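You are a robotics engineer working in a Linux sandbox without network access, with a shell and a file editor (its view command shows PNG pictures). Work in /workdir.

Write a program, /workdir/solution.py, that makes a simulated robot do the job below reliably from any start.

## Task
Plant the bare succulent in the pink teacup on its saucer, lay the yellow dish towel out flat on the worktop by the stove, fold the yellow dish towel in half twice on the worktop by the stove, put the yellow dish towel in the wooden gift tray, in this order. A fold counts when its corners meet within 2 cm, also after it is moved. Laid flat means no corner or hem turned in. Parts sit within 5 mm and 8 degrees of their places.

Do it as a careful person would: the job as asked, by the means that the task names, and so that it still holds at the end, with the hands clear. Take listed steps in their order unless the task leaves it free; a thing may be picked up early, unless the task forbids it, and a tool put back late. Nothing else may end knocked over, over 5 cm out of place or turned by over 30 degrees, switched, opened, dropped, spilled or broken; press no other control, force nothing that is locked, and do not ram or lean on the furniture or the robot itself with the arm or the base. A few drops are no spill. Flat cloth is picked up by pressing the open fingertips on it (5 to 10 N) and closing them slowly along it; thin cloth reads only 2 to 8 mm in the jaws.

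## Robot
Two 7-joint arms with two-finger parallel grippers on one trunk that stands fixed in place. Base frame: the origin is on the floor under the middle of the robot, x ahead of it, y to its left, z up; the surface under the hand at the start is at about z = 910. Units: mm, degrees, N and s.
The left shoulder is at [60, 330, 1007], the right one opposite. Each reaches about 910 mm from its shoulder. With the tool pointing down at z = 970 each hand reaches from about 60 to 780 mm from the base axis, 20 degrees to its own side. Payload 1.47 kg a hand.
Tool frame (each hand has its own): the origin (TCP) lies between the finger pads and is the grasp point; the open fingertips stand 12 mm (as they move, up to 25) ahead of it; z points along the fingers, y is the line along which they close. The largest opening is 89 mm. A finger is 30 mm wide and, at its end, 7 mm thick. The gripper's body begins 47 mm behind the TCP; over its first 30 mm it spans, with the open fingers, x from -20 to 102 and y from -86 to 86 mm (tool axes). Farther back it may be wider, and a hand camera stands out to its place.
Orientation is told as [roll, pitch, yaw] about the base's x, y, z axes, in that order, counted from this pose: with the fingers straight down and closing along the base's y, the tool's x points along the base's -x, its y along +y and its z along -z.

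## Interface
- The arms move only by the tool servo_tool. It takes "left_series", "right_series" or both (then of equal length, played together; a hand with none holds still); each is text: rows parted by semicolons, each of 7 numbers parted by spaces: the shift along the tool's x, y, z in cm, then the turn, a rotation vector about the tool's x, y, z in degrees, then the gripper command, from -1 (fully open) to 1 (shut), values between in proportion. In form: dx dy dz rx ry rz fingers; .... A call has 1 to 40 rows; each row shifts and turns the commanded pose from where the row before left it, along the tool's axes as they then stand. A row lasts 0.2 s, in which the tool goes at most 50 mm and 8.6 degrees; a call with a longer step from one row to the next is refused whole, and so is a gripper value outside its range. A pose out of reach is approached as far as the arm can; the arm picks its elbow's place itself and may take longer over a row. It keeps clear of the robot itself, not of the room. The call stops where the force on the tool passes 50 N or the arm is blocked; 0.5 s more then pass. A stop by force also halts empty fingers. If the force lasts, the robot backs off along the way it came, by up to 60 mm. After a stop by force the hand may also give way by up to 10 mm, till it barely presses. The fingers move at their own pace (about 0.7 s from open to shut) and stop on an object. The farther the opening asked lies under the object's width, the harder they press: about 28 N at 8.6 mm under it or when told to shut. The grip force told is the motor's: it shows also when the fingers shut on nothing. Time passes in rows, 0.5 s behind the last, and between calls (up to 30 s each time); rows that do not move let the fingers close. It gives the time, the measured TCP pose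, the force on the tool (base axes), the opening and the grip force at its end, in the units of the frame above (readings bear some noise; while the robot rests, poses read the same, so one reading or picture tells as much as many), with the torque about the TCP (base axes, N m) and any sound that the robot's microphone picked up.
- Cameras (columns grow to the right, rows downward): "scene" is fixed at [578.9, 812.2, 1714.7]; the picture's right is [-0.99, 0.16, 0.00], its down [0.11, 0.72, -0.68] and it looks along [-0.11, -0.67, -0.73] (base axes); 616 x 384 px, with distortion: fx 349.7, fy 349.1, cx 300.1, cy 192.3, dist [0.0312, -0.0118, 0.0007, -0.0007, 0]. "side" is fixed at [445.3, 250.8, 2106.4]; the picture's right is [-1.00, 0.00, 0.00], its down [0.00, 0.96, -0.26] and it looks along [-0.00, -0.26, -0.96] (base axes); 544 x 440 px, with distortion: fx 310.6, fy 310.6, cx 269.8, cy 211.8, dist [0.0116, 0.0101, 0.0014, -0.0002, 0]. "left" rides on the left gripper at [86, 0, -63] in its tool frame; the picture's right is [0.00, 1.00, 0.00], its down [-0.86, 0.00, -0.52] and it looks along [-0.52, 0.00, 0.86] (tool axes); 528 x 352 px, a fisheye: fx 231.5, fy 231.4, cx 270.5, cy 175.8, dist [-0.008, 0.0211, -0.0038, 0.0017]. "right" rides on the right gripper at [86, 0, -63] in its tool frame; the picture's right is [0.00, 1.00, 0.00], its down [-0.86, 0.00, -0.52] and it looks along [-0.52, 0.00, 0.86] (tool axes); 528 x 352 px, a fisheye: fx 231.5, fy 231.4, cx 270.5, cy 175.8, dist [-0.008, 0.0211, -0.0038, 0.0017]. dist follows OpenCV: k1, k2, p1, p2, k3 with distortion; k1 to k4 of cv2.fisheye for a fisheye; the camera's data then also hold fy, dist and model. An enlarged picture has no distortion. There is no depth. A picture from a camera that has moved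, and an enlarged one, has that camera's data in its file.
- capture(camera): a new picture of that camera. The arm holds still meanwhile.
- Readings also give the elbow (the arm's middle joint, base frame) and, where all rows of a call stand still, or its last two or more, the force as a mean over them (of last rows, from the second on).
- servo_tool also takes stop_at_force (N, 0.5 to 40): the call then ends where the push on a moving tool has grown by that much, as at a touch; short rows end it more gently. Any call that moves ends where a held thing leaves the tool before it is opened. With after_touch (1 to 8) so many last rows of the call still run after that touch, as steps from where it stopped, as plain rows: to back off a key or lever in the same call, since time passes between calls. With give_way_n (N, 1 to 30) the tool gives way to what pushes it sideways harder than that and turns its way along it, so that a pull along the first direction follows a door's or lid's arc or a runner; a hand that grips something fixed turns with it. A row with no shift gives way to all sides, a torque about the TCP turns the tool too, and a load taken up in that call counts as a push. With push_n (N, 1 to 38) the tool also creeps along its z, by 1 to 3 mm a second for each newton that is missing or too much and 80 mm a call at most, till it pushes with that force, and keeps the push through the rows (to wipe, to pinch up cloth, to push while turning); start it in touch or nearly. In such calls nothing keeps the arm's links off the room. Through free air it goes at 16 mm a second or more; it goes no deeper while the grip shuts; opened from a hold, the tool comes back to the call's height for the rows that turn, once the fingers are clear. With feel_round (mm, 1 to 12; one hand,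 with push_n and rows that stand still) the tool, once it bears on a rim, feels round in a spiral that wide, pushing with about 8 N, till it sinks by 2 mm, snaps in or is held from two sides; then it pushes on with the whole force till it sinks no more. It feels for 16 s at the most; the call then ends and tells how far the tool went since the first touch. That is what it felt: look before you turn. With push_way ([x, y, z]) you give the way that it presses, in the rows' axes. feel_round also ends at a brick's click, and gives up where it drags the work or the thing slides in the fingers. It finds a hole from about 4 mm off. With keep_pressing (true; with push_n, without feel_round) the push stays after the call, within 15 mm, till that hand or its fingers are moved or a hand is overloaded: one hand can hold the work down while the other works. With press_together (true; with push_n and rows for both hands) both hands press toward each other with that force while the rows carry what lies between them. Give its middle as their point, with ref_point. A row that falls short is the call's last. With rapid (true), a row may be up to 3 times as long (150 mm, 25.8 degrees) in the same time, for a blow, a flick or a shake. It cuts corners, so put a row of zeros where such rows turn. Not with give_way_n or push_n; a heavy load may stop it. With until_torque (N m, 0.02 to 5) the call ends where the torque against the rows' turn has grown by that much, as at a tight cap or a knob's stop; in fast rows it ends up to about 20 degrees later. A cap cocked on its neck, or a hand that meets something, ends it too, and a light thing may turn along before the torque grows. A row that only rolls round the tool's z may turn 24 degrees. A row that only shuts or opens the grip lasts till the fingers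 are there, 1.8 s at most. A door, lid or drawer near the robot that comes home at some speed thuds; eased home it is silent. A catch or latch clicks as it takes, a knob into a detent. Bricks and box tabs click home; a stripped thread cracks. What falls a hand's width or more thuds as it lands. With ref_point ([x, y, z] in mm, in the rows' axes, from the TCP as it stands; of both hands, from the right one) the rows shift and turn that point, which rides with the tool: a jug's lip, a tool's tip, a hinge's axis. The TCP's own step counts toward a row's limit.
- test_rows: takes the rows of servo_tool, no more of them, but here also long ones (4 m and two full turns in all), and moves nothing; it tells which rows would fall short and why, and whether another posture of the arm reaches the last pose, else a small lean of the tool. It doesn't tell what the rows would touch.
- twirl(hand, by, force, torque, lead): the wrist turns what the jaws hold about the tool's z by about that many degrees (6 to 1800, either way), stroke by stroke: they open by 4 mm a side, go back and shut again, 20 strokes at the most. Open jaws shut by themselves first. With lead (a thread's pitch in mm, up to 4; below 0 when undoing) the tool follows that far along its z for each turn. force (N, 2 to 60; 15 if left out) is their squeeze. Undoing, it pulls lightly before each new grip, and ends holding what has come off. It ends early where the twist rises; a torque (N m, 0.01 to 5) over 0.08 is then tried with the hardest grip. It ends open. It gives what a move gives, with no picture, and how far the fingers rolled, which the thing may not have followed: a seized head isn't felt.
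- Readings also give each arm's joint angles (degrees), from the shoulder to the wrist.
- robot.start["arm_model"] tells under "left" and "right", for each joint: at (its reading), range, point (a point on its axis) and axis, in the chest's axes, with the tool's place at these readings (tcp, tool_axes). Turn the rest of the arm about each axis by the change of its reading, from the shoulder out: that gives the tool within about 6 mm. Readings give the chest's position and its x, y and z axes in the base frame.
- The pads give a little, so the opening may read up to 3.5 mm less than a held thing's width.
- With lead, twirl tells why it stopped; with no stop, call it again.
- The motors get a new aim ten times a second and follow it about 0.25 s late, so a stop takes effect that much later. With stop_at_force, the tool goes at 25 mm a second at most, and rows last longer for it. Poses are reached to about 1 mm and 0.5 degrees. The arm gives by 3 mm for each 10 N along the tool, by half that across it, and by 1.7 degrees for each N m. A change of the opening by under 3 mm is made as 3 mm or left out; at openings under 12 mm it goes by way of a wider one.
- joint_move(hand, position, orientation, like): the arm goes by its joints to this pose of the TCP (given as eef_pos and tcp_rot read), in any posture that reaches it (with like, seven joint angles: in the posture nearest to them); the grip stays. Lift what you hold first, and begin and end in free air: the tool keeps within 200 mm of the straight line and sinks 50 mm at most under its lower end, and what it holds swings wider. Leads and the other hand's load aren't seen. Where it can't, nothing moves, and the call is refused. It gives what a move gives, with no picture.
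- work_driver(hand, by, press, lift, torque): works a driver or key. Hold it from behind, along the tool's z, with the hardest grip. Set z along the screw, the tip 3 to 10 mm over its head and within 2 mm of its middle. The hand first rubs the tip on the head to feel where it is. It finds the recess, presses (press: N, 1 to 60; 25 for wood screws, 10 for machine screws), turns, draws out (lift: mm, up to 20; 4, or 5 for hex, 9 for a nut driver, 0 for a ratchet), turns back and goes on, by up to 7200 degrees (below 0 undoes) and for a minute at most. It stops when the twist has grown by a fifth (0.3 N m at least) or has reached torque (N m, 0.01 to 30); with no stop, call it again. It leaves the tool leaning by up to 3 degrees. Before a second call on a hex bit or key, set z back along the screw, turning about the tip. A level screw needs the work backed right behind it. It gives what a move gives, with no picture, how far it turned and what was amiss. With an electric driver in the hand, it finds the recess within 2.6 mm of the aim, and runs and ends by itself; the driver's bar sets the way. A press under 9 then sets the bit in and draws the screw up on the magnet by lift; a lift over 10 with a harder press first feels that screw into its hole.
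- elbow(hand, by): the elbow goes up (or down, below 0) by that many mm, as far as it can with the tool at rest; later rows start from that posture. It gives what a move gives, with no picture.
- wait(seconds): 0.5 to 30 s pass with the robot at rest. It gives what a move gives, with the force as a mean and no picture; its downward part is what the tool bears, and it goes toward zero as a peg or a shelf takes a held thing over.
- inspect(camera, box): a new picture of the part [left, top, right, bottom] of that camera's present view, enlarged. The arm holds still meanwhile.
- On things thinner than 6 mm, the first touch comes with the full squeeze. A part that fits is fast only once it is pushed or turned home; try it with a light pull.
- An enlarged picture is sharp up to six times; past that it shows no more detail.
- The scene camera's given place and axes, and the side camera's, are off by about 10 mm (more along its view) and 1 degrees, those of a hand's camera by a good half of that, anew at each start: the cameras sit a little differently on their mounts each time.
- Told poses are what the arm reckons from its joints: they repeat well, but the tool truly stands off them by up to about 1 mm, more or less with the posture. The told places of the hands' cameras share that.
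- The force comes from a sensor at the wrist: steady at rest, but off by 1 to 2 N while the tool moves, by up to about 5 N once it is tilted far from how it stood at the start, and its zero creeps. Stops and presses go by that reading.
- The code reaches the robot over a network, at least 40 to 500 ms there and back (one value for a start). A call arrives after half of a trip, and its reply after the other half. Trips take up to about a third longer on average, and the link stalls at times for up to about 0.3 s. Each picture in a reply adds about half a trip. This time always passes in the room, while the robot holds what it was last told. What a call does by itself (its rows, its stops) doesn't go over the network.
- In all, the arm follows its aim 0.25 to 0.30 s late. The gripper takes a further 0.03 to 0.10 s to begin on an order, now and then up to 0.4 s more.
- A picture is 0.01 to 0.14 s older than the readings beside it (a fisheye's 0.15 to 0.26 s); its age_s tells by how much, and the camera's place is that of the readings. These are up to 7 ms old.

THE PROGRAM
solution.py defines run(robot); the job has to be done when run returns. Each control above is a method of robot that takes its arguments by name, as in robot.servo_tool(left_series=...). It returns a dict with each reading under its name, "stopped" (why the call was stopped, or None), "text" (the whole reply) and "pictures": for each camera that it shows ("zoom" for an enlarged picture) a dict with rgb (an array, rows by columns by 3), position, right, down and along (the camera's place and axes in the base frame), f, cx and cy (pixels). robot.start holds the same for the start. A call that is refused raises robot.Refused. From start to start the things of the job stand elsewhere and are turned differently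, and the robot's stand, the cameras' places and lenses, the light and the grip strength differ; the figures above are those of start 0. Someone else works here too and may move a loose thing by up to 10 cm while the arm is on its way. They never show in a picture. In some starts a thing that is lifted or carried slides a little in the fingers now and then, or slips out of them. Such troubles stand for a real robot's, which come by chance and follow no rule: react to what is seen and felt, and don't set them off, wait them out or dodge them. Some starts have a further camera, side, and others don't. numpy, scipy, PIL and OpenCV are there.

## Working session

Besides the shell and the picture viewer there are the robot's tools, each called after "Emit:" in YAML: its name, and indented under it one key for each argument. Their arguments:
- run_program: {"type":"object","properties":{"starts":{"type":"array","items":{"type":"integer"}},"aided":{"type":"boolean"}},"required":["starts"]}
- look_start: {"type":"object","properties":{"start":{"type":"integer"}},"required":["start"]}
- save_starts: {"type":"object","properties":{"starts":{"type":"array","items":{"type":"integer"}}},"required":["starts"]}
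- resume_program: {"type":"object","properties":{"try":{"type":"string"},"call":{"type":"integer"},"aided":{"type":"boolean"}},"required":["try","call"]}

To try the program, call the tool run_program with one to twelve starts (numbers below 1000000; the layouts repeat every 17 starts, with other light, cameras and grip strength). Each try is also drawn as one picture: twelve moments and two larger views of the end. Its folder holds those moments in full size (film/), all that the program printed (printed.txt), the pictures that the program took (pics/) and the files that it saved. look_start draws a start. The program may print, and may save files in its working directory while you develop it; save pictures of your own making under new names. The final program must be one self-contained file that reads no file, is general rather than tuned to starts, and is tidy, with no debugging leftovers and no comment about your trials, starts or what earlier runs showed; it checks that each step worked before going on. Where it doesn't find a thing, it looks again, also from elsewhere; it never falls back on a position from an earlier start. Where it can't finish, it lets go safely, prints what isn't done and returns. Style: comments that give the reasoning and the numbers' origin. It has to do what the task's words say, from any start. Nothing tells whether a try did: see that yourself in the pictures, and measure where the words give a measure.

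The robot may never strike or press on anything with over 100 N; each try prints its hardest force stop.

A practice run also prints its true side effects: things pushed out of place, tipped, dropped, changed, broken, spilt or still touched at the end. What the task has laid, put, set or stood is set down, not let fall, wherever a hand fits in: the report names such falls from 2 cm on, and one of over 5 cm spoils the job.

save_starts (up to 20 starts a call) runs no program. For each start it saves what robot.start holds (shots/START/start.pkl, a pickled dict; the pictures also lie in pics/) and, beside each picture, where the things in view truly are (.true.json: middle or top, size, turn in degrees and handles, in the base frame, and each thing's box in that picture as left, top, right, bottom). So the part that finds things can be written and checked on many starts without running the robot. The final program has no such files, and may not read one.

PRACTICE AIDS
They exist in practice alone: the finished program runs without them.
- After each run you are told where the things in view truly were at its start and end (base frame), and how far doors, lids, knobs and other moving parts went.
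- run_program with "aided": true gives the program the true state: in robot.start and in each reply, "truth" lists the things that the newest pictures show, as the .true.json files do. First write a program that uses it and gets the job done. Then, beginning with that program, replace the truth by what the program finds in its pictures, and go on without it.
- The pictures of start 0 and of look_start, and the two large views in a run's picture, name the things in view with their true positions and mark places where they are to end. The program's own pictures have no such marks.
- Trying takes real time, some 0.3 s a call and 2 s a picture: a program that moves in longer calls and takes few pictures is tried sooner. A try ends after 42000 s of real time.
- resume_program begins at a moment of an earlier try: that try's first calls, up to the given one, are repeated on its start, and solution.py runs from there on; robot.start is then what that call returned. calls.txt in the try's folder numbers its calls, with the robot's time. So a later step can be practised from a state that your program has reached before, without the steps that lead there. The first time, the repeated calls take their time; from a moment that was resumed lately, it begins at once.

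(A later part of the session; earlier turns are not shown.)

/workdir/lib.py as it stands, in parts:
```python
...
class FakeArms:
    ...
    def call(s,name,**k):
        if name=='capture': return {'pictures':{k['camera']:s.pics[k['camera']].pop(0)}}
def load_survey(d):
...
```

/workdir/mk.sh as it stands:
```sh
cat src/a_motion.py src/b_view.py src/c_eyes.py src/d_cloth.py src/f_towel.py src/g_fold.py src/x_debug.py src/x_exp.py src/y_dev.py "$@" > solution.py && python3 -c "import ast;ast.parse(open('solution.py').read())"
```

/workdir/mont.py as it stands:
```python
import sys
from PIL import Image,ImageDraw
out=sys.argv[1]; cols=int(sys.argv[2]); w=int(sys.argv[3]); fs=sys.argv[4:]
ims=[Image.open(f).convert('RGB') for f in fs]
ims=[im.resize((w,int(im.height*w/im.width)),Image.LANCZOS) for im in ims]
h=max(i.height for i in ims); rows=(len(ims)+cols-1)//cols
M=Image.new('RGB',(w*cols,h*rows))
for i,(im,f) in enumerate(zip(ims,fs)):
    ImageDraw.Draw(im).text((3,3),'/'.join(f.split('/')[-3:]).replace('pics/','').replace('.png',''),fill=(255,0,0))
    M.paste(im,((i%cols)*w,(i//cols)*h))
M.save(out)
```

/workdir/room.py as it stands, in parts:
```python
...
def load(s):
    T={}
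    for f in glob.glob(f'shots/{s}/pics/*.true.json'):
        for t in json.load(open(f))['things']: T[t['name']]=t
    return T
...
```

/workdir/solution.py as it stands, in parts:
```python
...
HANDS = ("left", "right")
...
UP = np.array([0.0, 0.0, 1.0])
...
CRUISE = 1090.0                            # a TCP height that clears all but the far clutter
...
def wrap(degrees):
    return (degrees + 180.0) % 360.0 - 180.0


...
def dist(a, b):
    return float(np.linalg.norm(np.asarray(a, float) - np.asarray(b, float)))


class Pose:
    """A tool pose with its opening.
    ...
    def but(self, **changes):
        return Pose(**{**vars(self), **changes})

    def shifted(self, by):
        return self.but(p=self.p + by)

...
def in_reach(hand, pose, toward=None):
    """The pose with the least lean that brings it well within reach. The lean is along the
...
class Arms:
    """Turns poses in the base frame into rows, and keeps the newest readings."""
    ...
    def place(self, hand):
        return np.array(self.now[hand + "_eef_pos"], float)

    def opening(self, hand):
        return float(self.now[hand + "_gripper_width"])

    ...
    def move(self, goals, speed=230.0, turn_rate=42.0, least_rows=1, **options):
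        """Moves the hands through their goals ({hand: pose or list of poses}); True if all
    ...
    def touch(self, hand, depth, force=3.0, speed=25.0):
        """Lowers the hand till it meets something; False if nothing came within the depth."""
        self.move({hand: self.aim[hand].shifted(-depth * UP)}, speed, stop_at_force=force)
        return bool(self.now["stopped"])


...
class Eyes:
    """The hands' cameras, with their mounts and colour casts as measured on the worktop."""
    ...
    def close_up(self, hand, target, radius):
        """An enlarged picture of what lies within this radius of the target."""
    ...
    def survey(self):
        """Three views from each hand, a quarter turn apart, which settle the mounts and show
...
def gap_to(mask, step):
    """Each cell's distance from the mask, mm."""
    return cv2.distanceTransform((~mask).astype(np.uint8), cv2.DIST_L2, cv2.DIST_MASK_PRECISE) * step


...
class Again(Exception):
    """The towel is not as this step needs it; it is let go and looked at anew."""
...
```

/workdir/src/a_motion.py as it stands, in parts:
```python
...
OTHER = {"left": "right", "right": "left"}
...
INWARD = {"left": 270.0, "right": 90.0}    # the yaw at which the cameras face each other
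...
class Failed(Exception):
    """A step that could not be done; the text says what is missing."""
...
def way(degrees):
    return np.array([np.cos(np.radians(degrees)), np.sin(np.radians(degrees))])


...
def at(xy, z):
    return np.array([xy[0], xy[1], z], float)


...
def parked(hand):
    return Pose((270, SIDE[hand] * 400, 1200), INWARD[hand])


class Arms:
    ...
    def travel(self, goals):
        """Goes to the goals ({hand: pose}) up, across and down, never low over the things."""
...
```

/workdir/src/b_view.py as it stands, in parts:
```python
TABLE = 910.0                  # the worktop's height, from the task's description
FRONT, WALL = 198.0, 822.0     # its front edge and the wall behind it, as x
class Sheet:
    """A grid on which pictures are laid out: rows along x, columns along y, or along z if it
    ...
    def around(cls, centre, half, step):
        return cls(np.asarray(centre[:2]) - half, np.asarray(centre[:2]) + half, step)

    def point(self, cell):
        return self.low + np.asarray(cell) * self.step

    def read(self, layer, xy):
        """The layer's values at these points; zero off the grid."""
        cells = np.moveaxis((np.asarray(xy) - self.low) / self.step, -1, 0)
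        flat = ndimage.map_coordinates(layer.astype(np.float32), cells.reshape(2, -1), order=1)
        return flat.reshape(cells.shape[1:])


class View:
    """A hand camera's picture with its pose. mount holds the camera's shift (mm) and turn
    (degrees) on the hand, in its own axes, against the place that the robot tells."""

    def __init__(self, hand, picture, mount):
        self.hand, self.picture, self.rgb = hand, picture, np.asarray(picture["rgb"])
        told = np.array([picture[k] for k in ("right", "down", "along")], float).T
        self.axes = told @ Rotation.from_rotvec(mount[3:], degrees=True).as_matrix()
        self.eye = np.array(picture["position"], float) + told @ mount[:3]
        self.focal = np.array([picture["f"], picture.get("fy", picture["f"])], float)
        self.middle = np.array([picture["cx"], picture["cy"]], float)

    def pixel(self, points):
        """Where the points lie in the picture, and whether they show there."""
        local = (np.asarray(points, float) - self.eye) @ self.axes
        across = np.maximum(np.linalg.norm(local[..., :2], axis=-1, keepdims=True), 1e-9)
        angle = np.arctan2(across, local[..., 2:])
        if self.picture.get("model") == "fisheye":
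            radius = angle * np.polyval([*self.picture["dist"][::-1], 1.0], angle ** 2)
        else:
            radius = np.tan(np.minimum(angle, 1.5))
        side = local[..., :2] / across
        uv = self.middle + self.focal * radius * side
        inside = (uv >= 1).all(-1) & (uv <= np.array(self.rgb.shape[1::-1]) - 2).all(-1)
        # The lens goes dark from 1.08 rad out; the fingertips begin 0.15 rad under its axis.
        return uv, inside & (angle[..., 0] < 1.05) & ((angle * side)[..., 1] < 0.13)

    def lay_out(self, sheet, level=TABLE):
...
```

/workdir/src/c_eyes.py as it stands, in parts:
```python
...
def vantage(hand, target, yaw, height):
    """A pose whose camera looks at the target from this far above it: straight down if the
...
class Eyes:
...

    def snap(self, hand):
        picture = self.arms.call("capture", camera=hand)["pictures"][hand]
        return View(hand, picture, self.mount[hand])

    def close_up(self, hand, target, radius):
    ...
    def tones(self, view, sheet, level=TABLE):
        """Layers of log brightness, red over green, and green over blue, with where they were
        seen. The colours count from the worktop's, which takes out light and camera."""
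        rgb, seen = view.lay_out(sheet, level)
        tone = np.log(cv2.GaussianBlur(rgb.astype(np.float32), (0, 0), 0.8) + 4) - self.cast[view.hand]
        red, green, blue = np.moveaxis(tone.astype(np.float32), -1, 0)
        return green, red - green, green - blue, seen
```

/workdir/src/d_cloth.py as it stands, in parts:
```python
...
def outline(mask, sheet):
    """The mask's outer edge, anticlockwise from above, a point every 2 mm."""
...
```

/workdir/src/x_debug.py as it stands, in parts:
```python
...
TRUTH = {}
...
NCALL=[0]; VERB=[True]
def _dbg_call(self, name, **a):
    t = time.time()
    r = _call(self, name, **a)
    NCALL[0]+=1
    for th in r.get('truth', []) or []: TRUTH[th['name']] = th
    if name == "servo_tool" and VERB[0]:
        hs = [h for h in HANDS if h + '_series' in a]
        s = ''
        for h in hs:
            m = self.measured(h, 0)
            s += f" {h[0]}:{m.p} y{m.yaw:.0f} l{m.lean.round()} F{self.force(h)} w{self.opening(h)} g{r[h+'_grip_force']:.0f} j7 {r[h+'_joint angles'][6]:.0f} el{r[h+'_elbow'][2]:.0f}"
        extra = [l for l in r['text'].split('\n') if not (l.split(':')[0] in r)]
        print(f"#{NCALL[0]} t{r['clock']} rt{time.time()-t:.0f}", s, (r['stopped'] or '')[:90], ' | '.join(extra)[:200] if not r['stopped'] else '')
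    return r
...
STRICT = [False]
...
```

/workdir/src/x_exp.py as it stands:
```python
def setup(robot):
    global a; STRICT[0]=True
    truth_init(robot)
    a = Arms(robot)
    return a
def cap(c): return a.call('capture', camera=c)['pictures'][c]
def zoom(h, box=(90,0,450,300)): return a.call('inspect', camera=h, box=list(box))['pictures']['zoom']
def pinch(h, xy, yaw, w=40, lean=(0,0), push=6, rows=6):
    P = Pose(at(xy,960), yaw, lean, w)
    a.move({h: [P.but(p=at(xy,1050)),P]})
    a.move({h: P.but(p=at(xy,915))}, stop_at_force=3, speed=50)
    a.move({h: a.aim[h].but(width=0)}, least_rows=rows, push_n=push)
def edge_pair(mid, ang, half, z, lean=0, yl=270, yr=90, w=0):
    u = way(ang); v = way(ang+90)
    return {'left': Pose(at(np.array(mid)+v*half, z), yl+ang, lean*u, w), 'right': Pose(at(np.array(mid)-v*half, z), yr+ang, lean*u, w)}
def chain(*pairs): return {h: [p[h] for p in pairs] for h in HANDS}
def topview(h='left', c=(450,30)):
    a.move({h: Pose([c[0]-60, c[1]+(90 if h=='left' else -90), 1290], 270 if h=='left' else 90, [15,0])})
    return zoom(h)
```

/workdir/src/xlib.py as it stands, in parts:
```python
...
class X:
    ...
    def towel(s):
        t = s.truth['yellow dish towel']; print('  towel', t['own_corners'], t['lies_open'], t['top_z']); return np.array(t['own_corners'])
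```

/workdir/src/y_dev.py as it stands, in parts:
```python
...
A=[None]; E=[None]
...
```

View /workdir/v/m.png

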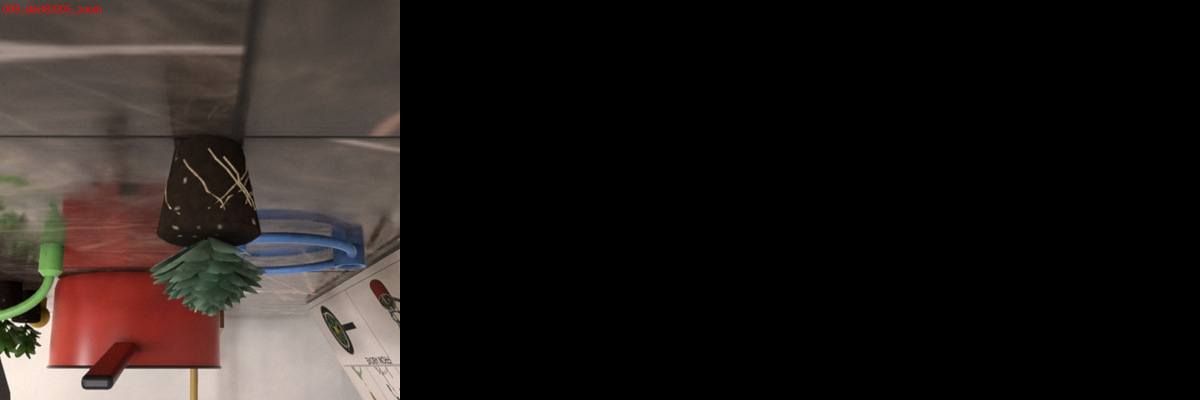

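```bash
cd /workdir && r=runs/010_start8; cut -c1-200 $r/printed.txt | head -50; python3 mont.py v/m.png 3 400 $r/pics/*zoom.png; python3 - <<'E'
import json,glob
T={}
for f in glob.glob(f'shots/1/pics/*.true.json'):
    j=json.load(open(f))
    for t in (j if isinstance(j,list) else j['things']): T[t['name']]=t
for k,v in T.items(): print({a:b for a,b in v.items() if a!='box'})
E
```

```text
#1 t1.7 rt4  l:[ 299.8  300.8 1249.3] y0 l[ 0. -0.] F[-0.2 -0.6  0.1] w88.9 g0 j7 -163 el1280  
{'p': array([ 359.6, -154.6, 1239.6]), 'yaw': 360.0, 'lean': array([0., 0.]), 'width': 88.9}
#2 t5.2 rt8  r:[ 560.6 -138.6  955.8] y270 l[-0.  0.] F[ 0.  -0.3  0.4] w0.0 g22 j7 -75 el1278  
#3 t7.0 rt5  r:[ 560.8 -138.1  938.8] y270 l[-0.  0.] F[0.3 0.  1. ] w0.0 g21 j7 -76 el1276 stopped in row 5 (right hand): the force on the tool changed by as much as was asked; the  
#4 t9.1 rt4  r:[ 581.8 -247.3  938.8] y270 l[0. 0.] F[-0.4  0.9  4. ] w0.0 g22 j7 -88 el1279  
    [('saucer', [582.0, -247.0, 919.0], -61.0, 0), ('teacup', [727.0, -345.0, 936.0], -78.0, 0), ('culent', [475.0, -354.0, 945.0], -77.0, 0)]
#6 t10.7 rt4  r:[ 580.7 -248.1 1055.8] y270 l[-0.  0.] F[-0.1  0.  -0.3] w0.0 g22 j7 -85 el1286  
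#7 t13.4 rt6  r:[ 728.4 -343.8  949.2] y317 l[ 7. -7.] F[-0.1  0.1  0.9] w80.1 g0 j7 -143 el1210  
#9 t16.2 rt7  r:[ 728.  -344.   948.7] y317 l[ 7. -7.] F[0.  0.  0.7] w53.2 g27 j7 -143 el1210  
#10 t17.3 rt3  r:[ 727.1 -344.  1017.9] y317 l[ 7. -7.] F[ 0.3  0.  -1.2] w53.2 g26 j7 -143 el1212  
    [('saucer', [581.0, -247.0, 919.0], -61.0, 0), ('teacup', [724.0, -348.0, 1006.0], -79.0, 0), ('culent', [475.0, -354.0, 945.0], -77.0, 0)]
#12 t19.5 rt4  r:[ 582.1 -247.4  965.7] y317 l[ 7. -7.] F[ 0.   0.  -0.2] w53.2 g27 j7 -123 el1291  
#13 t21.1 rt3  r:[ 582.3 -246.5  957.5] y317 l[ 7. -7.] F[0.1 0.1 0.5] w53.2 g26 j7 -123 el1290 stopped in row 5 (right hand): the force on the tool changed by as much as was asked; the  
#14 t22.8 rt3  r:[ 581.9 -246.7  957.3] y317 l[ 7. -7.] F[0.2 0.  0.3] w79.6 g0 j7 -123 el1290  
#15 t24.1 rt2  r:[ 581.5 -246.2 1056.8] y317 l[ 7. -7.] F[-0.1  0.   0. ] w79.6 g0 j7 -124 el1295  
    [('saucer', [581.0, -247.0, 919.0], -61.0, 0), ('teacup', [581.0, -253.0, 942.0], -78.0, 7), ('culent', [475.0, -354.0, 945.0], -77.0, 0)]
#17 t27.0 rt3  r:[ 475.1 -354.4  979.3] y270 l[ 0. -0.] F[-0.1  0.   0.2] w71.3 g0 j7 -87 el1303  
#19 t28.9 rt2  r:[ 475.1 -354.1  978.7] y270 l[ 0. -0.] F[0.1 0.1 0.2] w55.2 g0 j7 -87 el1303  
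#20 t30.0 rt2  r:[ 475.1 -354.1  978.7] y270 l[ 0. -0.] F[0.1 0.1 0.2] w52.4 g0 j7 -87 el1303  
#21 t31.1 rt1  r:[ 475.1 -354.1  978.7] y270 l[ 0. -0.] F[0.  0.1 0.1] w49.3 g0 j7 -87 el1303  
#22 t32.3 rt2  r:[ 475.1 -354.1  978.7] y270 l[ 0. -0.] F[0.1 0.1 0.1] w46.4 g0 j7 -87 el1303  
#23 t33.6 rt2  r:[ 475.2 -354.1  978.8] y270 l[ 0. -0.] F[0.1 0.1 0.2] w46.4 g17 j7 -87 el1303  
#25 t35.0 rt2  r:[ 475.4 -354.2 1068. ] y270 l[ 0. -0.] F[ 0.4  0.2 -0.3] w46.4 g17 j7 -86 el1302  
    [('saucer', [581.0, -247.0, 919.0], -61.0, 0), ('teacup', [581.0, -253.0, 942.0], -78.0, 7), ('culent', [476.0, -354.0, 1035.0], -77.0, 0)]
#27 t37.3 rt5  r:[ 580.9 -247.  1020.1] y270 l[ 0. -0.] F[ 0.1  0.2 -0.1] w46.4 g17 j7 -84 el1286  
#29 t40.0 rt5  r:[ 581.6 -246.9  998.7] y270 l[ 0. -0.] F[0.  0.1 0.1] w46.4 g17 j7 -85 el1285 stopped in row 8 (right hand): the force on the tool changed by as much as was asked; the  
    [('saucer', [581.0, -247.0, 919.0], -61.0, 0), ('teacup', [581.0, -253.0, 942.0], -78.0, 7), ('culent', [582.0, -247.0, 965.0], -77.0, 0)]
#31 t41.8 rt3  r:[ 581.4 -247.   998.6] y270 l[ 0. -0.] F[0.1 0.3 0.3] w69.5 g0 j7 -85 el1285  
#32 t43.2 rt2  r:[ 580.9 -247.4 1098.1] y270 l[ 0. -0.] F[-0.1  0.   0. ] w69.5 g0 j7 -84 el1285  
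    [('saucer', [581.0, -247.0, 919.0], -61.0, 0), ('teacup', [581.0, -253.0, 942.0], -78.0, 7), ('culent', [582.0, -248.0, 964.0], -78.0, 7)]
#34 t46.0 rt3  r:[ 581.4 -138.  1031.2] y270 l[ -0. -40.] F[0.  0.1 0.8] w88.9 g0 j7 -63 el1217  
#36 t50.9 rt6  l:[563.7 311.4 960.4] y-0 l[0. 0.] F[ 0.3 -0.2  0.1] w0.0 g23 j7 -142 el1191  
#37 t52.7 rt3  l:[564.1 310.9 941.4] y-0 l[0. 0.] F[ 0.1 -0.2  0.2] w0.0 g22 j7 -142 el1186 stopped in row 5 (left hand): the force on the tool changed by as much as was asked; the c 
#38 t54.7 rt4  l:[564.3 377.9 941.4] y0 l[ 0. -0.] F[-0.9 -4.4 10.3] w0.0 g21 j7 -149 el1181  
#39 t56.2 rt2  l:[ 563.6  380.7 1056.2] y0 l[0. 0.] F[0.7 0.2 0. ] w0.0 g23 j7 -153 el1213  
{'name': 'small pink saucer', 'centre': [522.0, -450.0, 919.0], 'size': [113.0, 113.0, 18.0], 'yaw': 119.0, 'tilt': 0, 'foot_top_z': [910.0, 928.0]}
{'name': 'pink teacup', 'centre': [690.0, -453.0, 936.0], 'size': [72.0, 54.0, 52.0], 'yaw': -128.0, 'tilt': 0, 'foot_top_z': [910.0, 962.0]}
{'name': 'bare succulent', 'centre': [730.0, -616.0, 945.0], 'size': [48.0, 48.0, 70.0], 'yaw': 131.0, 'tilt': 0, 'foot_top_z': [910.0, 980.0]}
{'name': 'yellow dish towel', 'centre': [606.0, -141.0, 936.0], 'corners': [[683.0, -128.0, 934.0], [568.0, 1.0, 926.0], [500.0, -166.0, 926.0], [660.0, -254.0, 918.0]], 'top_z': 984.0, 'own_corners': [[568.0, 1.0, 926.0], [646.0, -67.0, 914.0], [600.0, -250.0, 912.0], [579.0, -76.0, 953.0]], 'lies_open': 0.19}
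{'name': 'worktop by the stove', 'top': [510.0, -200.0, 910.0], 'size': [1322.0, 624.0], 'yaw': -90.0}
{'name': 'tray', 'top': [636.0, 195.0, 917.0], 'size': [236.0, 306.0], 'yaw': -94.0}
{'name': 'green trellis dome', 'centre': [308.0, -750.0, 948.0], 'size': [129.0, 114.0, 76.0], 'yaw': -90.0, 'tilt': 0, 'foot_top_z': [910.0, 986.0]}
{'name': 'sweet pea seedling', 'centre': [257.0, -1014.0, 951.0], 'size': [39.0, 39.0, 82.0], 'yaw': -90.0, 'tilt': 0, 'foot_top_z': [910.0, 992.0]}
{'name': 'old red saucepan', 'centre': [402.0, -875.0, 962.0], 'size': [314.0, 183.0, 105.0], 'yaw': -90.0, 'tilt': 0, 'foot_top_z': [910.0, 1015.0]}
{'name': 'blue trellis hoop', 'centre': [526.0, -750.0, 918.0], 'size': [137.0, 144.0, 16.0], 'yaw': -90.0, 'tilt': 0, 'foot_top_z': [910.0, 926.0]}
```

View /workdir/v/m.png

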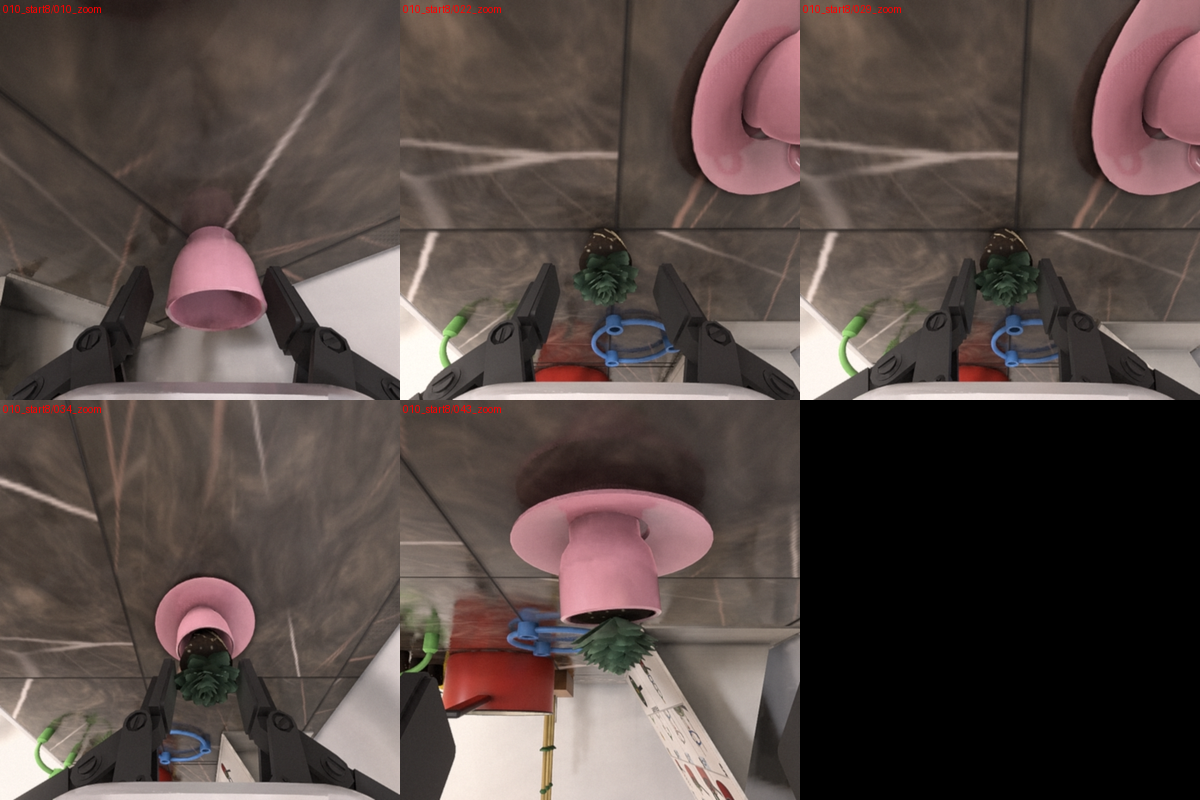

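```bash
cd /workdir && python3 - <<'E'
import re
s=open('src/b_view.py').read()
s=s.replace('''        # The lens goes dark from 1.08 rad out; the fingertips begin 0.15 rad under its axis.
        return uv, inside & (angle[..., 0] < 1.05) & ((angle * side)[..., 1] < 0.13)
''','''        # The lens goes dark from 1.08 rad out.
        return uv, inside & (angle[..., 0] < 1.05) & ((angle * side)[..., 1] < self.lowest)
''')
s=s.replace('''    (degrees) on the hand, in its own axes, against the place that the robot tells."""

    def __init__(self, hand, picture, mount):
        self.hand, self.picture, self.rgb = hand, picture, np.asarray(picture["rgb"])
''','''    (degrees) on the hand, in its own axes, against the place that the robot tells. Only the
    part down to lowest (rad under the axis) is used: the fingertips begin at 0.15."""

    def __init__(self, hand, picture, mount, lowest=0.13):
        self.hand, self.picture, self.rgb = hand, picture, np.asarray(picture["rgb"])
        self.lowest = lowest
''')
open('src/b_view.py','w').write(s)
s=open('src/c_eyes.py').read()
s=s.replace('''    def snap(self, hand):
        picture = self.arms.call("capture", camera=hand)["pictures"][hand]
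        return View(hand, picture, self.mount[hand])
''','''    def snap(self, hand, **options):
        picture = self.arms.call("capture", camera=hand)["pictures"][hand]
        return View(hand, picture, self.mount[hand], **options)
''')
open('src/c_eyes.py','w').write(s)
E
cat > src/e_things.py <<'E'


def pink(light, red, yellow):
    """The glaze measures 0.2 in red and -0.18 in yellow; nothing else here has both."""
    return np.minimum(red, -yellow) / 0.1


def leaf(light, red, yellow):
    """The rosette measures about -0.3 in red. Grey things reach -0.13, and the garden things
    nearby are far bluer or yellower."""
    return np.minimum((-red - 0.12) / 0.12, (0.45 - np.abs(yellow)) / 0.1)


def wood(light, red, yellow):
    """The tray measures 0.07 and more in red and 0.13 and more in yellow, but is not as purely
    yellow as the towel."""
    return np.minimum(np.minimum(red / 0.05, yellow / 0.1), (0.4 + 2 * red - yellow) / 0.15)


class Thing:
    """A rigid thing, known by its colour and by its outline at one height over its foot: a
    circle (half is its radius) or a rectangle (half its length and width)."""

    def __init__(self, name, colour, height, half):
        self.name, self.colour, self.height, self.half = name, colour, height, np.atleast_1d(half)
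        self.xy, self.heading, self.foot = None, 0.0, TABLE

    def outside(self, offsets, degrees):
        """How far these offsets from its middle lie outside the outline."""
        if len(self.half) == 1:
            return np.linalg.norm(offsets, axis=-1) - self.half[0]
        return (np.abs(offsets @ np.c_[way(degrees), way(degrees + 90)]) - self.half).max(-1)

    def fit(self, layer, sheet, headings):
        """Where the outline best parts the layer's high values inside from low ones outside."""
        band = max(4.0, 2.5 * sheet.step)
        cells = int((np.linalg.norm(self.half) + 2 * band) / sheet.step)
        offsets = Sheet.around((0, 0), cells * sheet.step, sheet.step).xy
        found = []
        for degrees in headings:
            edge = self.outside(offsets, degrees) / band
            kernel = -edge * np.exp(-edge ** 2 * 2)
            kernel /= 2 * np.where(edge < 0, kernel[edge < 0].sum(), -kernel[edge > 0].sum())
            score = cv2.filter2D(layer.astype(np.float32), -1, kernel, borderType=cv2.BORDER_CONSTANT)
            cell = np.unravel_index(score.argmax(), score.shape)
            found.append((score[cell], sheet.point(cell), degrees))
        return max(found, key=lambda match: match[0])

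    def layer(self, eyes, views, sheet, level):
        """1 where the views show its colour, -1 where they don't, 0 where they show nothing."""
        total, count = 0.0, 0
        for view in views:
            *tones, seen = eyes.tones(view, sheet, level)
            total, count = total + seen * (2 * np.clip(self.colour(*tones), 0, 1) - 1), count + seen
        return total / np.maximum(count, 1)

    def spot(self, eyes, views, sheet):
        """Notes where the views show it; False if under half its outline is to be seen."""
        layer = self.layer(eyes, views, sheet, self.foot + self.height)
        score, xy, degrees = self.fit(layer, sheet, [0] if len(self.half) == 1 else range(-90, 90, 4))
        if len(self.half) == 2:
            score, xy, degrees = self.fit(layer, sheet, degrees + np.arange(-3, 3.1, 0.5))
        self.score = score
        if score > 0.4:
            self.xy, self.heading = xy, degrees
        return score > 0.4


WORKTOP = Sheet((FRONT, -850), (WALL, 800), 3.0)


def sweep(eyes):
    """Views of the whole worktop from other places than the survey's, one by one."""
    for hand, y in (("right", -300), ("right", -620), ("left", 0), ("left", 300), ("left", 560)):
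        for x, yaw in ((640, 180), (380, INWARD[hand])):
            eyes.arms.travel({hand: vantage(hand, at((x, y), TABLE), yaw, 420),
                              OTHER[hand]: parked(OTHER[hand])})
            yield eyes.snap(hand)


def find(eyes, thing, views=()):
    """Finds the thing in these views, or else looks for it all over the worktop."""
    if views and thing.spot(eyes, views, WORKTOP):
        return
    if not any(thing.spot(eyes, [view], WORKTOP) for view in sweep(eyes)):
        raise Failed(f"the {thing.name} was not found")


def clutter(eyes, views):
    """The cells of WORKTOP that no view shows as bare: its tones stay within about 0.1."""
    bare = np.zeros(WORKTOP.shape, bool)
    for view in views:
        light, red, yellow, seen = eyes.tones(view, WORKTOP, TABLE + 10)
        odd = np.maximum(np.hypot(red, yellow) / 0.16, (light - np.median(light[seen])) / 0.7)
        bare |= seen & (cv2.GaussianBlur(np.minimum(odd, 2), (0, 0), 1.0) < 1)
    return ndimage.binary_opening(~bare)
E
cat > t8.py <<'E'
from lib import *
D=['runs/016_start1','runs/016_start9']+sorted(glob.glob('runs/021_start*'))
ims=[]
for d in D:
    e,V,T=load_survey(d)
    s=''
    for th,k in ((Thing('s',pink,18,56.5),'small pink saucer'),(Thing('c',pink,52,27),'pink teacup'),(Thing('p',leaf,52,21),'bare succulent'),(Thing('t',wood,40,(160,125)),'tray')):
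        t=time.time(); ok=th.spot(e,V,WORKTOP); c=np.array((T[k].get('centre') or T[k].get('top'))[:2])
        s+=f" {th.name} {th.score:.2f} {th.xy-c if ok else None} {th.heading if k=='tray' else ''} y{T[k]['yaw']:.0f} |"
    print(d[-7:],s,round(time.time()-t,1))
    ims.append(clutter(e,V).astype(np.uint8)*255)
Image.fromarray(np.vstack([np.hstack(ims[i:i+2]) for i in range(0,8,2)])).save('v/m.png')
E
sed -i 's/\[a-h\]_/[a-j]_/' lib.py; python3 t8.py
```

```text
_start1  s 0.50 [ 0. -4.]  y119 | c 0.47 [9. 5.]  y-128 | p 0.67 [-4.  0.]  y131 | t 0.46 [-3.  2.] -4.0 y-94 | 0.5
_start9  s 0.48 [ 4. -5.]  y-95 | c 0.50 [15.  2.]  y-146 | p 0.80 [ 1. -3.]  y149 | t 0.50 [2. 1.] 7.0 y-84 | 0.6
start13  s 0.51 [ 2. -2.]  y28 | c 0.47 [9. 9.]  y-117 | p 0.78 [ 3. -1.]  y171 | t 0.52 [4. 2.] 4.5 y-85 | 0.5
start14  s 0.53 [-2. -4.]  y-102 | c 0.43 [-2. -6.]  y29 | p 0.77 [-1. -2.]  y-165 | t 0.55 [4. 0.] -2.0 y-92 | 0.6
start15  s 0.50 [ 0. -4.]  y-130 | c 0.51 [4. 8.]  y-105 | p 0.83 [ 1. -2.]  y126 | t 0.55 [2. 0.] -3.5 y-94 | 0.8
_start3  s 0.57 [ 3. -3.]  y-119 | c 0.51 [11. -1.]  y177 | p 0.80 [ 3. -2.]  y106 | t 0.46 [2. 1.] -4.5 y-96 | 0.5
_start4  s 0.48 [-2. -2.]  y-81 | c 0.41 [-3. 11.]  y-63 | p 0.86 [-3.  3.]  y-152 | t 0.51 [2. 5.] 7.0 y-83 | 0.6
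_start7  s 0.54 [-1. -2.]  y-150 | c 0.48 [  2. -10.]  y99 | p 0.79 [-2.  0.]  y96 | t 0.53 [ 3. -1.] -5.0 y-96 | 0.6
```

View /workdir/v/m.png

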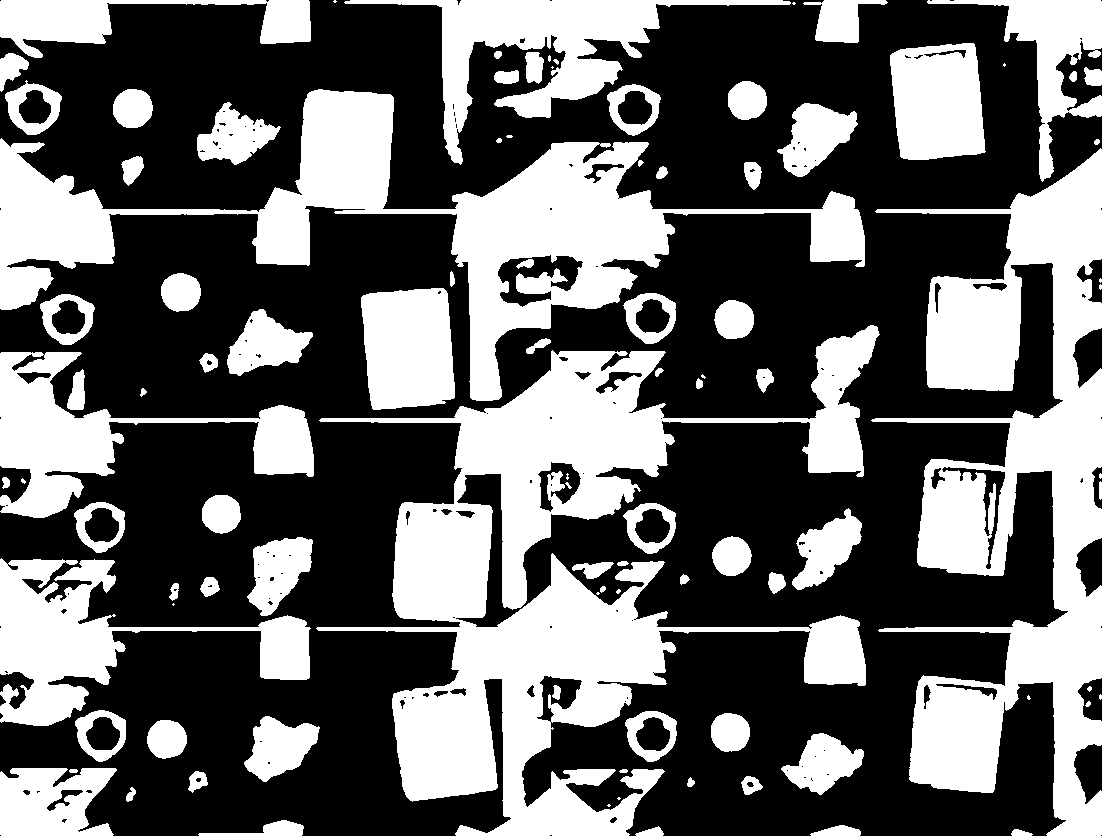

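```bash
cd /workdir && sed -i 's/band = max(4.0, 2.5 \* sheet.step)/band = 4 * sheet.step/; s|return np.minimum(red, -yellow) / 0.1|return np.minimum(red, -yellow) / 0.16|; s|np.minimum(red / 0.05, yellow / 0.1)|np.minimum(red / 0.07, yellow / 0.14)|' src/e_things.py && python3 t8.py
cat > src/h_plant.py <<'E'


WELL = 6.0       # the height of the saucer's well, on which the cup stands
CLEAR_Y = -290   # from here on to the right the saucer is out of the towel's way


class Planter:
    """The right hand's work: the cup on its saucer, and the succulent in the cup."""

    hand = "right"

    def __init__(self, arms, eyes, views):
        self.arms, self.eyes = arms, eyes
        self.saucer = Thing("saucer", pink, 18, 56.5)
        self.cup = Thing("teacup", pink, 52, 27)
        self.plant = Thing("succulent", leaf, 52, 21)
        for thing in (self.saucer, self.cup, self.plant):
            find(eyes, thing, views)
        self.clutter = clutter(eyes, views)
        self.clutter &= self.saucer.outside(WORKTOP.xy - self.saucer.xy, 0) > 15

    def over(self, xy, height, yaw, width):
        return in_reach(self.hand, Pose(at(xy, TABLE + height), yaw, width=width))

    def hover(self, thing, pose):
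        """Comes to rest over the thing (pose gives the hand's pose for its place) and looks at it
        from there, till it is where the hand went: someone may have moved it meanwhile."""
        arms, hand = self.arms, self.hand
        for _ in range(5):
            guess, goal = thing.xy, pose(thing.xy)
            near = dist(goal.p, arms.place(hand)) < 30
            (arms.move if near else arms.travel)({hand: goal})
            view = self.eyes.snap(hand, lowest=0.5)
            if not thing.spot(self.eyes, [view], Sheet.around(guess, 120, 1.0)):
                report(thing)
                arms.travel({hand: vantage(hand, at(guess, TABLE), 180, 380)})
                find(self.eyes, thing, [self.eyes.snap(hand)])
            elif dist(thing.xy, guess) < 12:
                report(thing)
                return view
        raise Again(f"the {thing.name} did not stay in its place")

    def holding(self):
        """The jaws are never asked to shut on these things, so they push only on one of them."""
        return self.arms.now[self.hand + "_grip_force"] > 5

    def carry(self, *poses, **options):
        self.arms.move({self.hand: list(poses)}, **options)
        if not self.holding():
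            raise Again("what the hand carried slipped out")

    def come_down(self, pose):
        """Goes over this pose and down to it, with a stop at the first touch."""
        arms, hand = self.arms, self.hand
        arms.move({hand: [pose.but(p=at(pose.p, arms.aim[hand].p[2]))]})
        if not arms.move({hand: pose}, stop_at_force=2.5):
            raise Again("a finger met something")

    def withdraw(self, width):
        pose = self.arms.aim[self.hand].but(width=width)
        self.arms.move({self.hand: [pose] * 3 + [pose.but(p=at(pose.p, CRUISE))]}, speed=120)

    def clearance(self, xy):
        """The free radius round these places."""
        free = WORKTOP.read(gap_to(self.clutter, WORKTOP.step), xy)
        # The cup's handle reaches out to 45 mm.
        for thing, radius in ((self.cup, 45), (self.plant, 30)):
            free = np.minimum(free, np.linalg.norm(xy - thing.xy, axis=-1) - radius)
        return free

    def make_room(self):
        """Slides the empty saucer, by a fingertip in its well, out of the towel's way: to the
        right, and if it can toward the wall."""
        arms, hand, start = self.arms, self.hand, self.saucer.xy
        places = np.vstack([start, Sheet((380, -450), (680, -150), 10).xy.reshape(-1, 2)])
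        paths = start + np.linspace(0, 1, 30)[:, None, None] * (places - start)
        free = self.clearance(paths).min(0) >= min(70, self.clearance(start[None])[0] - 2)
        cost = (3 * np.maximum(places[:, 1] - CLEAR_Y, 0) + 0.5 * np.maximum(560 - places[:, 0], 0)
                + 0.2 * np.linalg.norm(places - start, axis=1) + 20 * (places != start).any(1))
        goal = places[np.argmin(cost + 1e4 * ~free)]
        print('  saucer', start, '->', goal)
        if dist(goal, start) > 0:
            self.hover(self.saucer, lambda xy: self.over(xy, 110, 180, 0))
            if dist(self.saucer.xy, start) > 15:
                raise Again("the saucer has been moved")
            arms.move({hand: self.over(self.saucer.xy, 45, 180, 0)})
            arms.touch(hand, 25)
            arms.move({hand: self.over(goal, arms.aim[hand].p[2] - TABLE, 180, 0)}, speed=80, push_n=4)
            arms.move({hand: arms.aim[hand].shifted(80 * UP)})
            self.saucer.xy = goal

    def handle(self, view):
        """The heading of the cup's handle: the pink that lies outside the cup's body."""
        sheet = Sheet.around(self.cup.xy, 50, 1.0)
        layer = self.cup.layer(self.eyes, [view], sheet, self.cup.foot + 36)
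        headings = np.arange(0, 360, 5.0)
        spokes = self.cup.xy + np.arange(36, 44)[:, None, None] * way(headings).T
        return headings[ndimage.gaussian_filter1d(sheet.read(layer, spokes).mean(0), 2, mode="wrap").argmax()]

    def take_cup(self):
        arms, hand, cup = self.arms, self.hand, self.cup
        self.arms.travel({hand: vantage(hand, at(cup.xy, TABLE + 40), 180, 230)})
        view = self.eyes.snap(hand)
        if not cup.spot(self.eyes, [view], Sheet.around(cup.xy, 130, 1.0)):
            find(self.eyes, cup, [view])
            raise Again("the teacup has been moved")
        report(cup)
        handle = self.handle(view)
        print('   handle', handle, TRUTH['pink teacup']['yaw'] % 360)
        # The jaws close at least 50 degrees from the handle, with the camera away from the wall.
        yaws = np.arange(120, 245, 5.0)
        fingers = cup.xy + 50 * np.array([way(yaws + 90).T, way(yaws - 90).T])
        crowded = np.maximum(20 - WORKTOP.read(gap_to(self.clutter, WORKTOP.step), fingers), 0).sum(0)
        yaw = yaws[np.argmin(np.abs(yaws - 170) + 3 * crowded + 10 * np.maximum(np.abs(wrap(2 * (yaws - handle))) - 70, 0))]
        self.hover(cup, lambda xy: self.over(xy, 110, yaw, 80))
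        self.come_down(self.over(cup.xy, cup.foot - TABLE + 38, yaw, 80))
        arms.move({hand: arms.aim[hand].but(width=45)}, least_rows=4)
        print('   grip', arms.opening(hand), arms.now['right_grip_force'])
        if not (self.holding() and arms.opening(hand) < 58):
            raise Again("the teacup is not in the jaws")

    def bring(self, thing, height, width):
        """Carries the held thing over the saucer, its foot this high, and lowers it till it stands."""
        arms, hand = self.arms, self.hand
        grip = arms.aim[hand]
        level = lambda xy, foot: grip.but(p=at(xy, grip.p[2] + TABLE + foot - thing.foot))
        self.carry(level(grip.p, 85), level(self.saucer.xy, 85), speed=150)
        self.saucer.spot(self.eyes, [self.eyes.snap(hand, lowest=0.5)], Sheet.around(self.saucer.xy, 120, 1.0))
        report(self.saucer)
        self.carry(level(self.saucer.xy, 85), level(self.saucer.xy, height), speed=100)
        self.saucer.spot(self.eyes, [self.eyes.snap(hand, lowest=0.5)], Sheet.around(self.saucer.xy, 120, 1.0))
        report(self.saucer)
        self.carry(level(self.saucer.xy, height))
        arms.touch(hand, height, 2.0, 20)
        print('   stands at', arms.place(hand)[2] - grip.p[2] + thing.foot - TABLE, arms.now['stopped'] is not None, arms.opening(hand))
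        self.withdraw(width)
        arms.travel({hand: vantage(hand, at(self.saucer.xy, TABLE + 40), 180, 200)})
        self.eyes.close_up(hand, at(self.saucer.xy, TABLE + 40), 75)
        print('   RESULT', [(TRUTH[n]['centre'], TRUTH[n]['yaw'], TRUTH[n]['tilt']) for n in ('small pink saucer', 'pink teacup', 'bare succulent')])

    def take_plant(self):
        arms, hand, plant = self.arms, self.hand, self.plant

        def pose(xy, height):
            # The hand comes in from the left, where the worktop is free, turned from the wall
            # as far as its 72 mm half-width needs.
            yaw = 180 - np.degrees(np.arcsin(np.clip((WALL - 15 - xy[0]) / 72, 0, 0.9)))
            return in_reach(hand, Pose(at(xy, TABLE + height), yaw, -15 * way(yaw), 66))

        self.hover(plant, lambda xy: pose(xy, 130))
        self.come_down(pose(plant.xy, 70))
        # Closing in the smallest steps, the jaws stop at the lightest grip that they can give.
        for width in range(52, 36, -3):
            arms.move({hand: arms.aim[hand].but(width=width)}, least_rows=2)
            if self.holding():
                print('   grip', width, arms.opening(hand), arms.now['right_grip_force'])
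                return
        raise Again("the succulent is not in the jaws")

    def run(self):
        self.make_room()
        self.take_cup()
        self.bring(self.cup, 22, 76)
        self.take_plant()
        self.bring(self.plant, 66, 62)
E
cat > src/e28.py <<'E'
NAMES={'saucer':'small pink saucer','teacup':'pink teacup','succulent':'bare succulent','tray':'tray'}
LOG=[]
def true_xy(name):
    t=TRUTH[NAMES[name]]; c=np.array((t.get('centre') or t.get('top'))[:2])
    return c-9*way(t['yaw']) if name=='teacup' else c
def report(th): print(f'   {th.name} #{NCALL[0]} score {th.score:.2f} err', th.xy-true_xy(th.name), 'hand', a.place('right'))
_c2=Arms.call
def _log(self,name,**k):
    r=_c2(self,name,**k)
    if name in('capture','inspect'):
        LOG.append((NCALL[0],k['camera'],list(r['pictures'].values())[0],dict(TRUTH),a.opening(k['camera']) if k['camera'] in HANDS else 0))
    return r
Arms.call=_log
def run(robot):
    global eyes
    setup(robot); VERB[0]=False; STRICT[0]=False; A[0]=a; eyes=E[0]=Eyes(a)
    views=eyes.survey()
    try:
        a.travel({'left':parked('left')})
        p=Planter(a,eyes,views); p.run()
    except (Again,Failed) as e: print('AGAIN',e)
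    pickle.dump((LOG,eyes.mount,eyes.cast),open('log.pkl','wb'))
E
cat > mk.sh <<'E'
cat src/[a-j]_*.py src/x_debug.py src/x_exp.py src/y_dev.py "$@" > solution.py && python3 -c "import ast;ast.parse(open('solution.py').read())"
E
sh mk.sh src/e28.py
```

```text
_start1  s 0.77 [ 0. -1.]  y119 | c 0.56 [6. 5.]  y-128 | p 0.76 [-4.  0.]  y131 | t 0.58 [-3. -1.] -3.5 y-94 | 0.5
_start9  s 0.76 [ 1. -2.]  y-95 | c 0.61 [9. 2.]  y-146 | p 0.92 [ 1. -3.]  y149 | t 0.70 [2. 1.] 6.0 y-84 | 0.5
start13  s 0.76 [2. 1.]  y28 | c 0.60 [3. 6.]  y-117 | p 0.90 [ 3. -1.]  y171 | t 0.71 [ 1. -1.] 4.5 y-85 | 0.5
start14  s 0.77 [-2. -1.]  y-102 | c 0.59 [-8. -6.]  y29 | p 0.89 [-1. -2.]  y-165 | t 0.70 [ 1. -3.] -2.5 y-92 | 0.5
start15  s 0.78 [ 0. -1.]  y-130 | c 0.61 [1. 8.]  y-105 | p 0.92 [ 1. -2.]  y126 | t 0.67 [2. 0.] -4.0 y-94 | 0.5
_start3  s 0.77 [ 3. -3.]  y-119 | c 0.61 [11. -1.]  y177 | p 0.91 [ 3. -2.]  y106 | t 0.61 [-1. -2.] -5.0 y-96 | 0.5
_start4  s 0.74 [-2.  1.]  y-81 | c 0.57 [-9. 11.]  y-63 | p 0.94 [-3.  3.]  y-152 | t 0.63 [2. 2.] 7.0 y-83 | 0.5
_start7  s 0.77 [-1.  1.]  y-150 | c 0.61 [ -1. -10.]  y99 | p 0.90 [-2.  0.]  y96 | t 0.70 [ 0. -1.] -5.5 y-96 | 0.5
```

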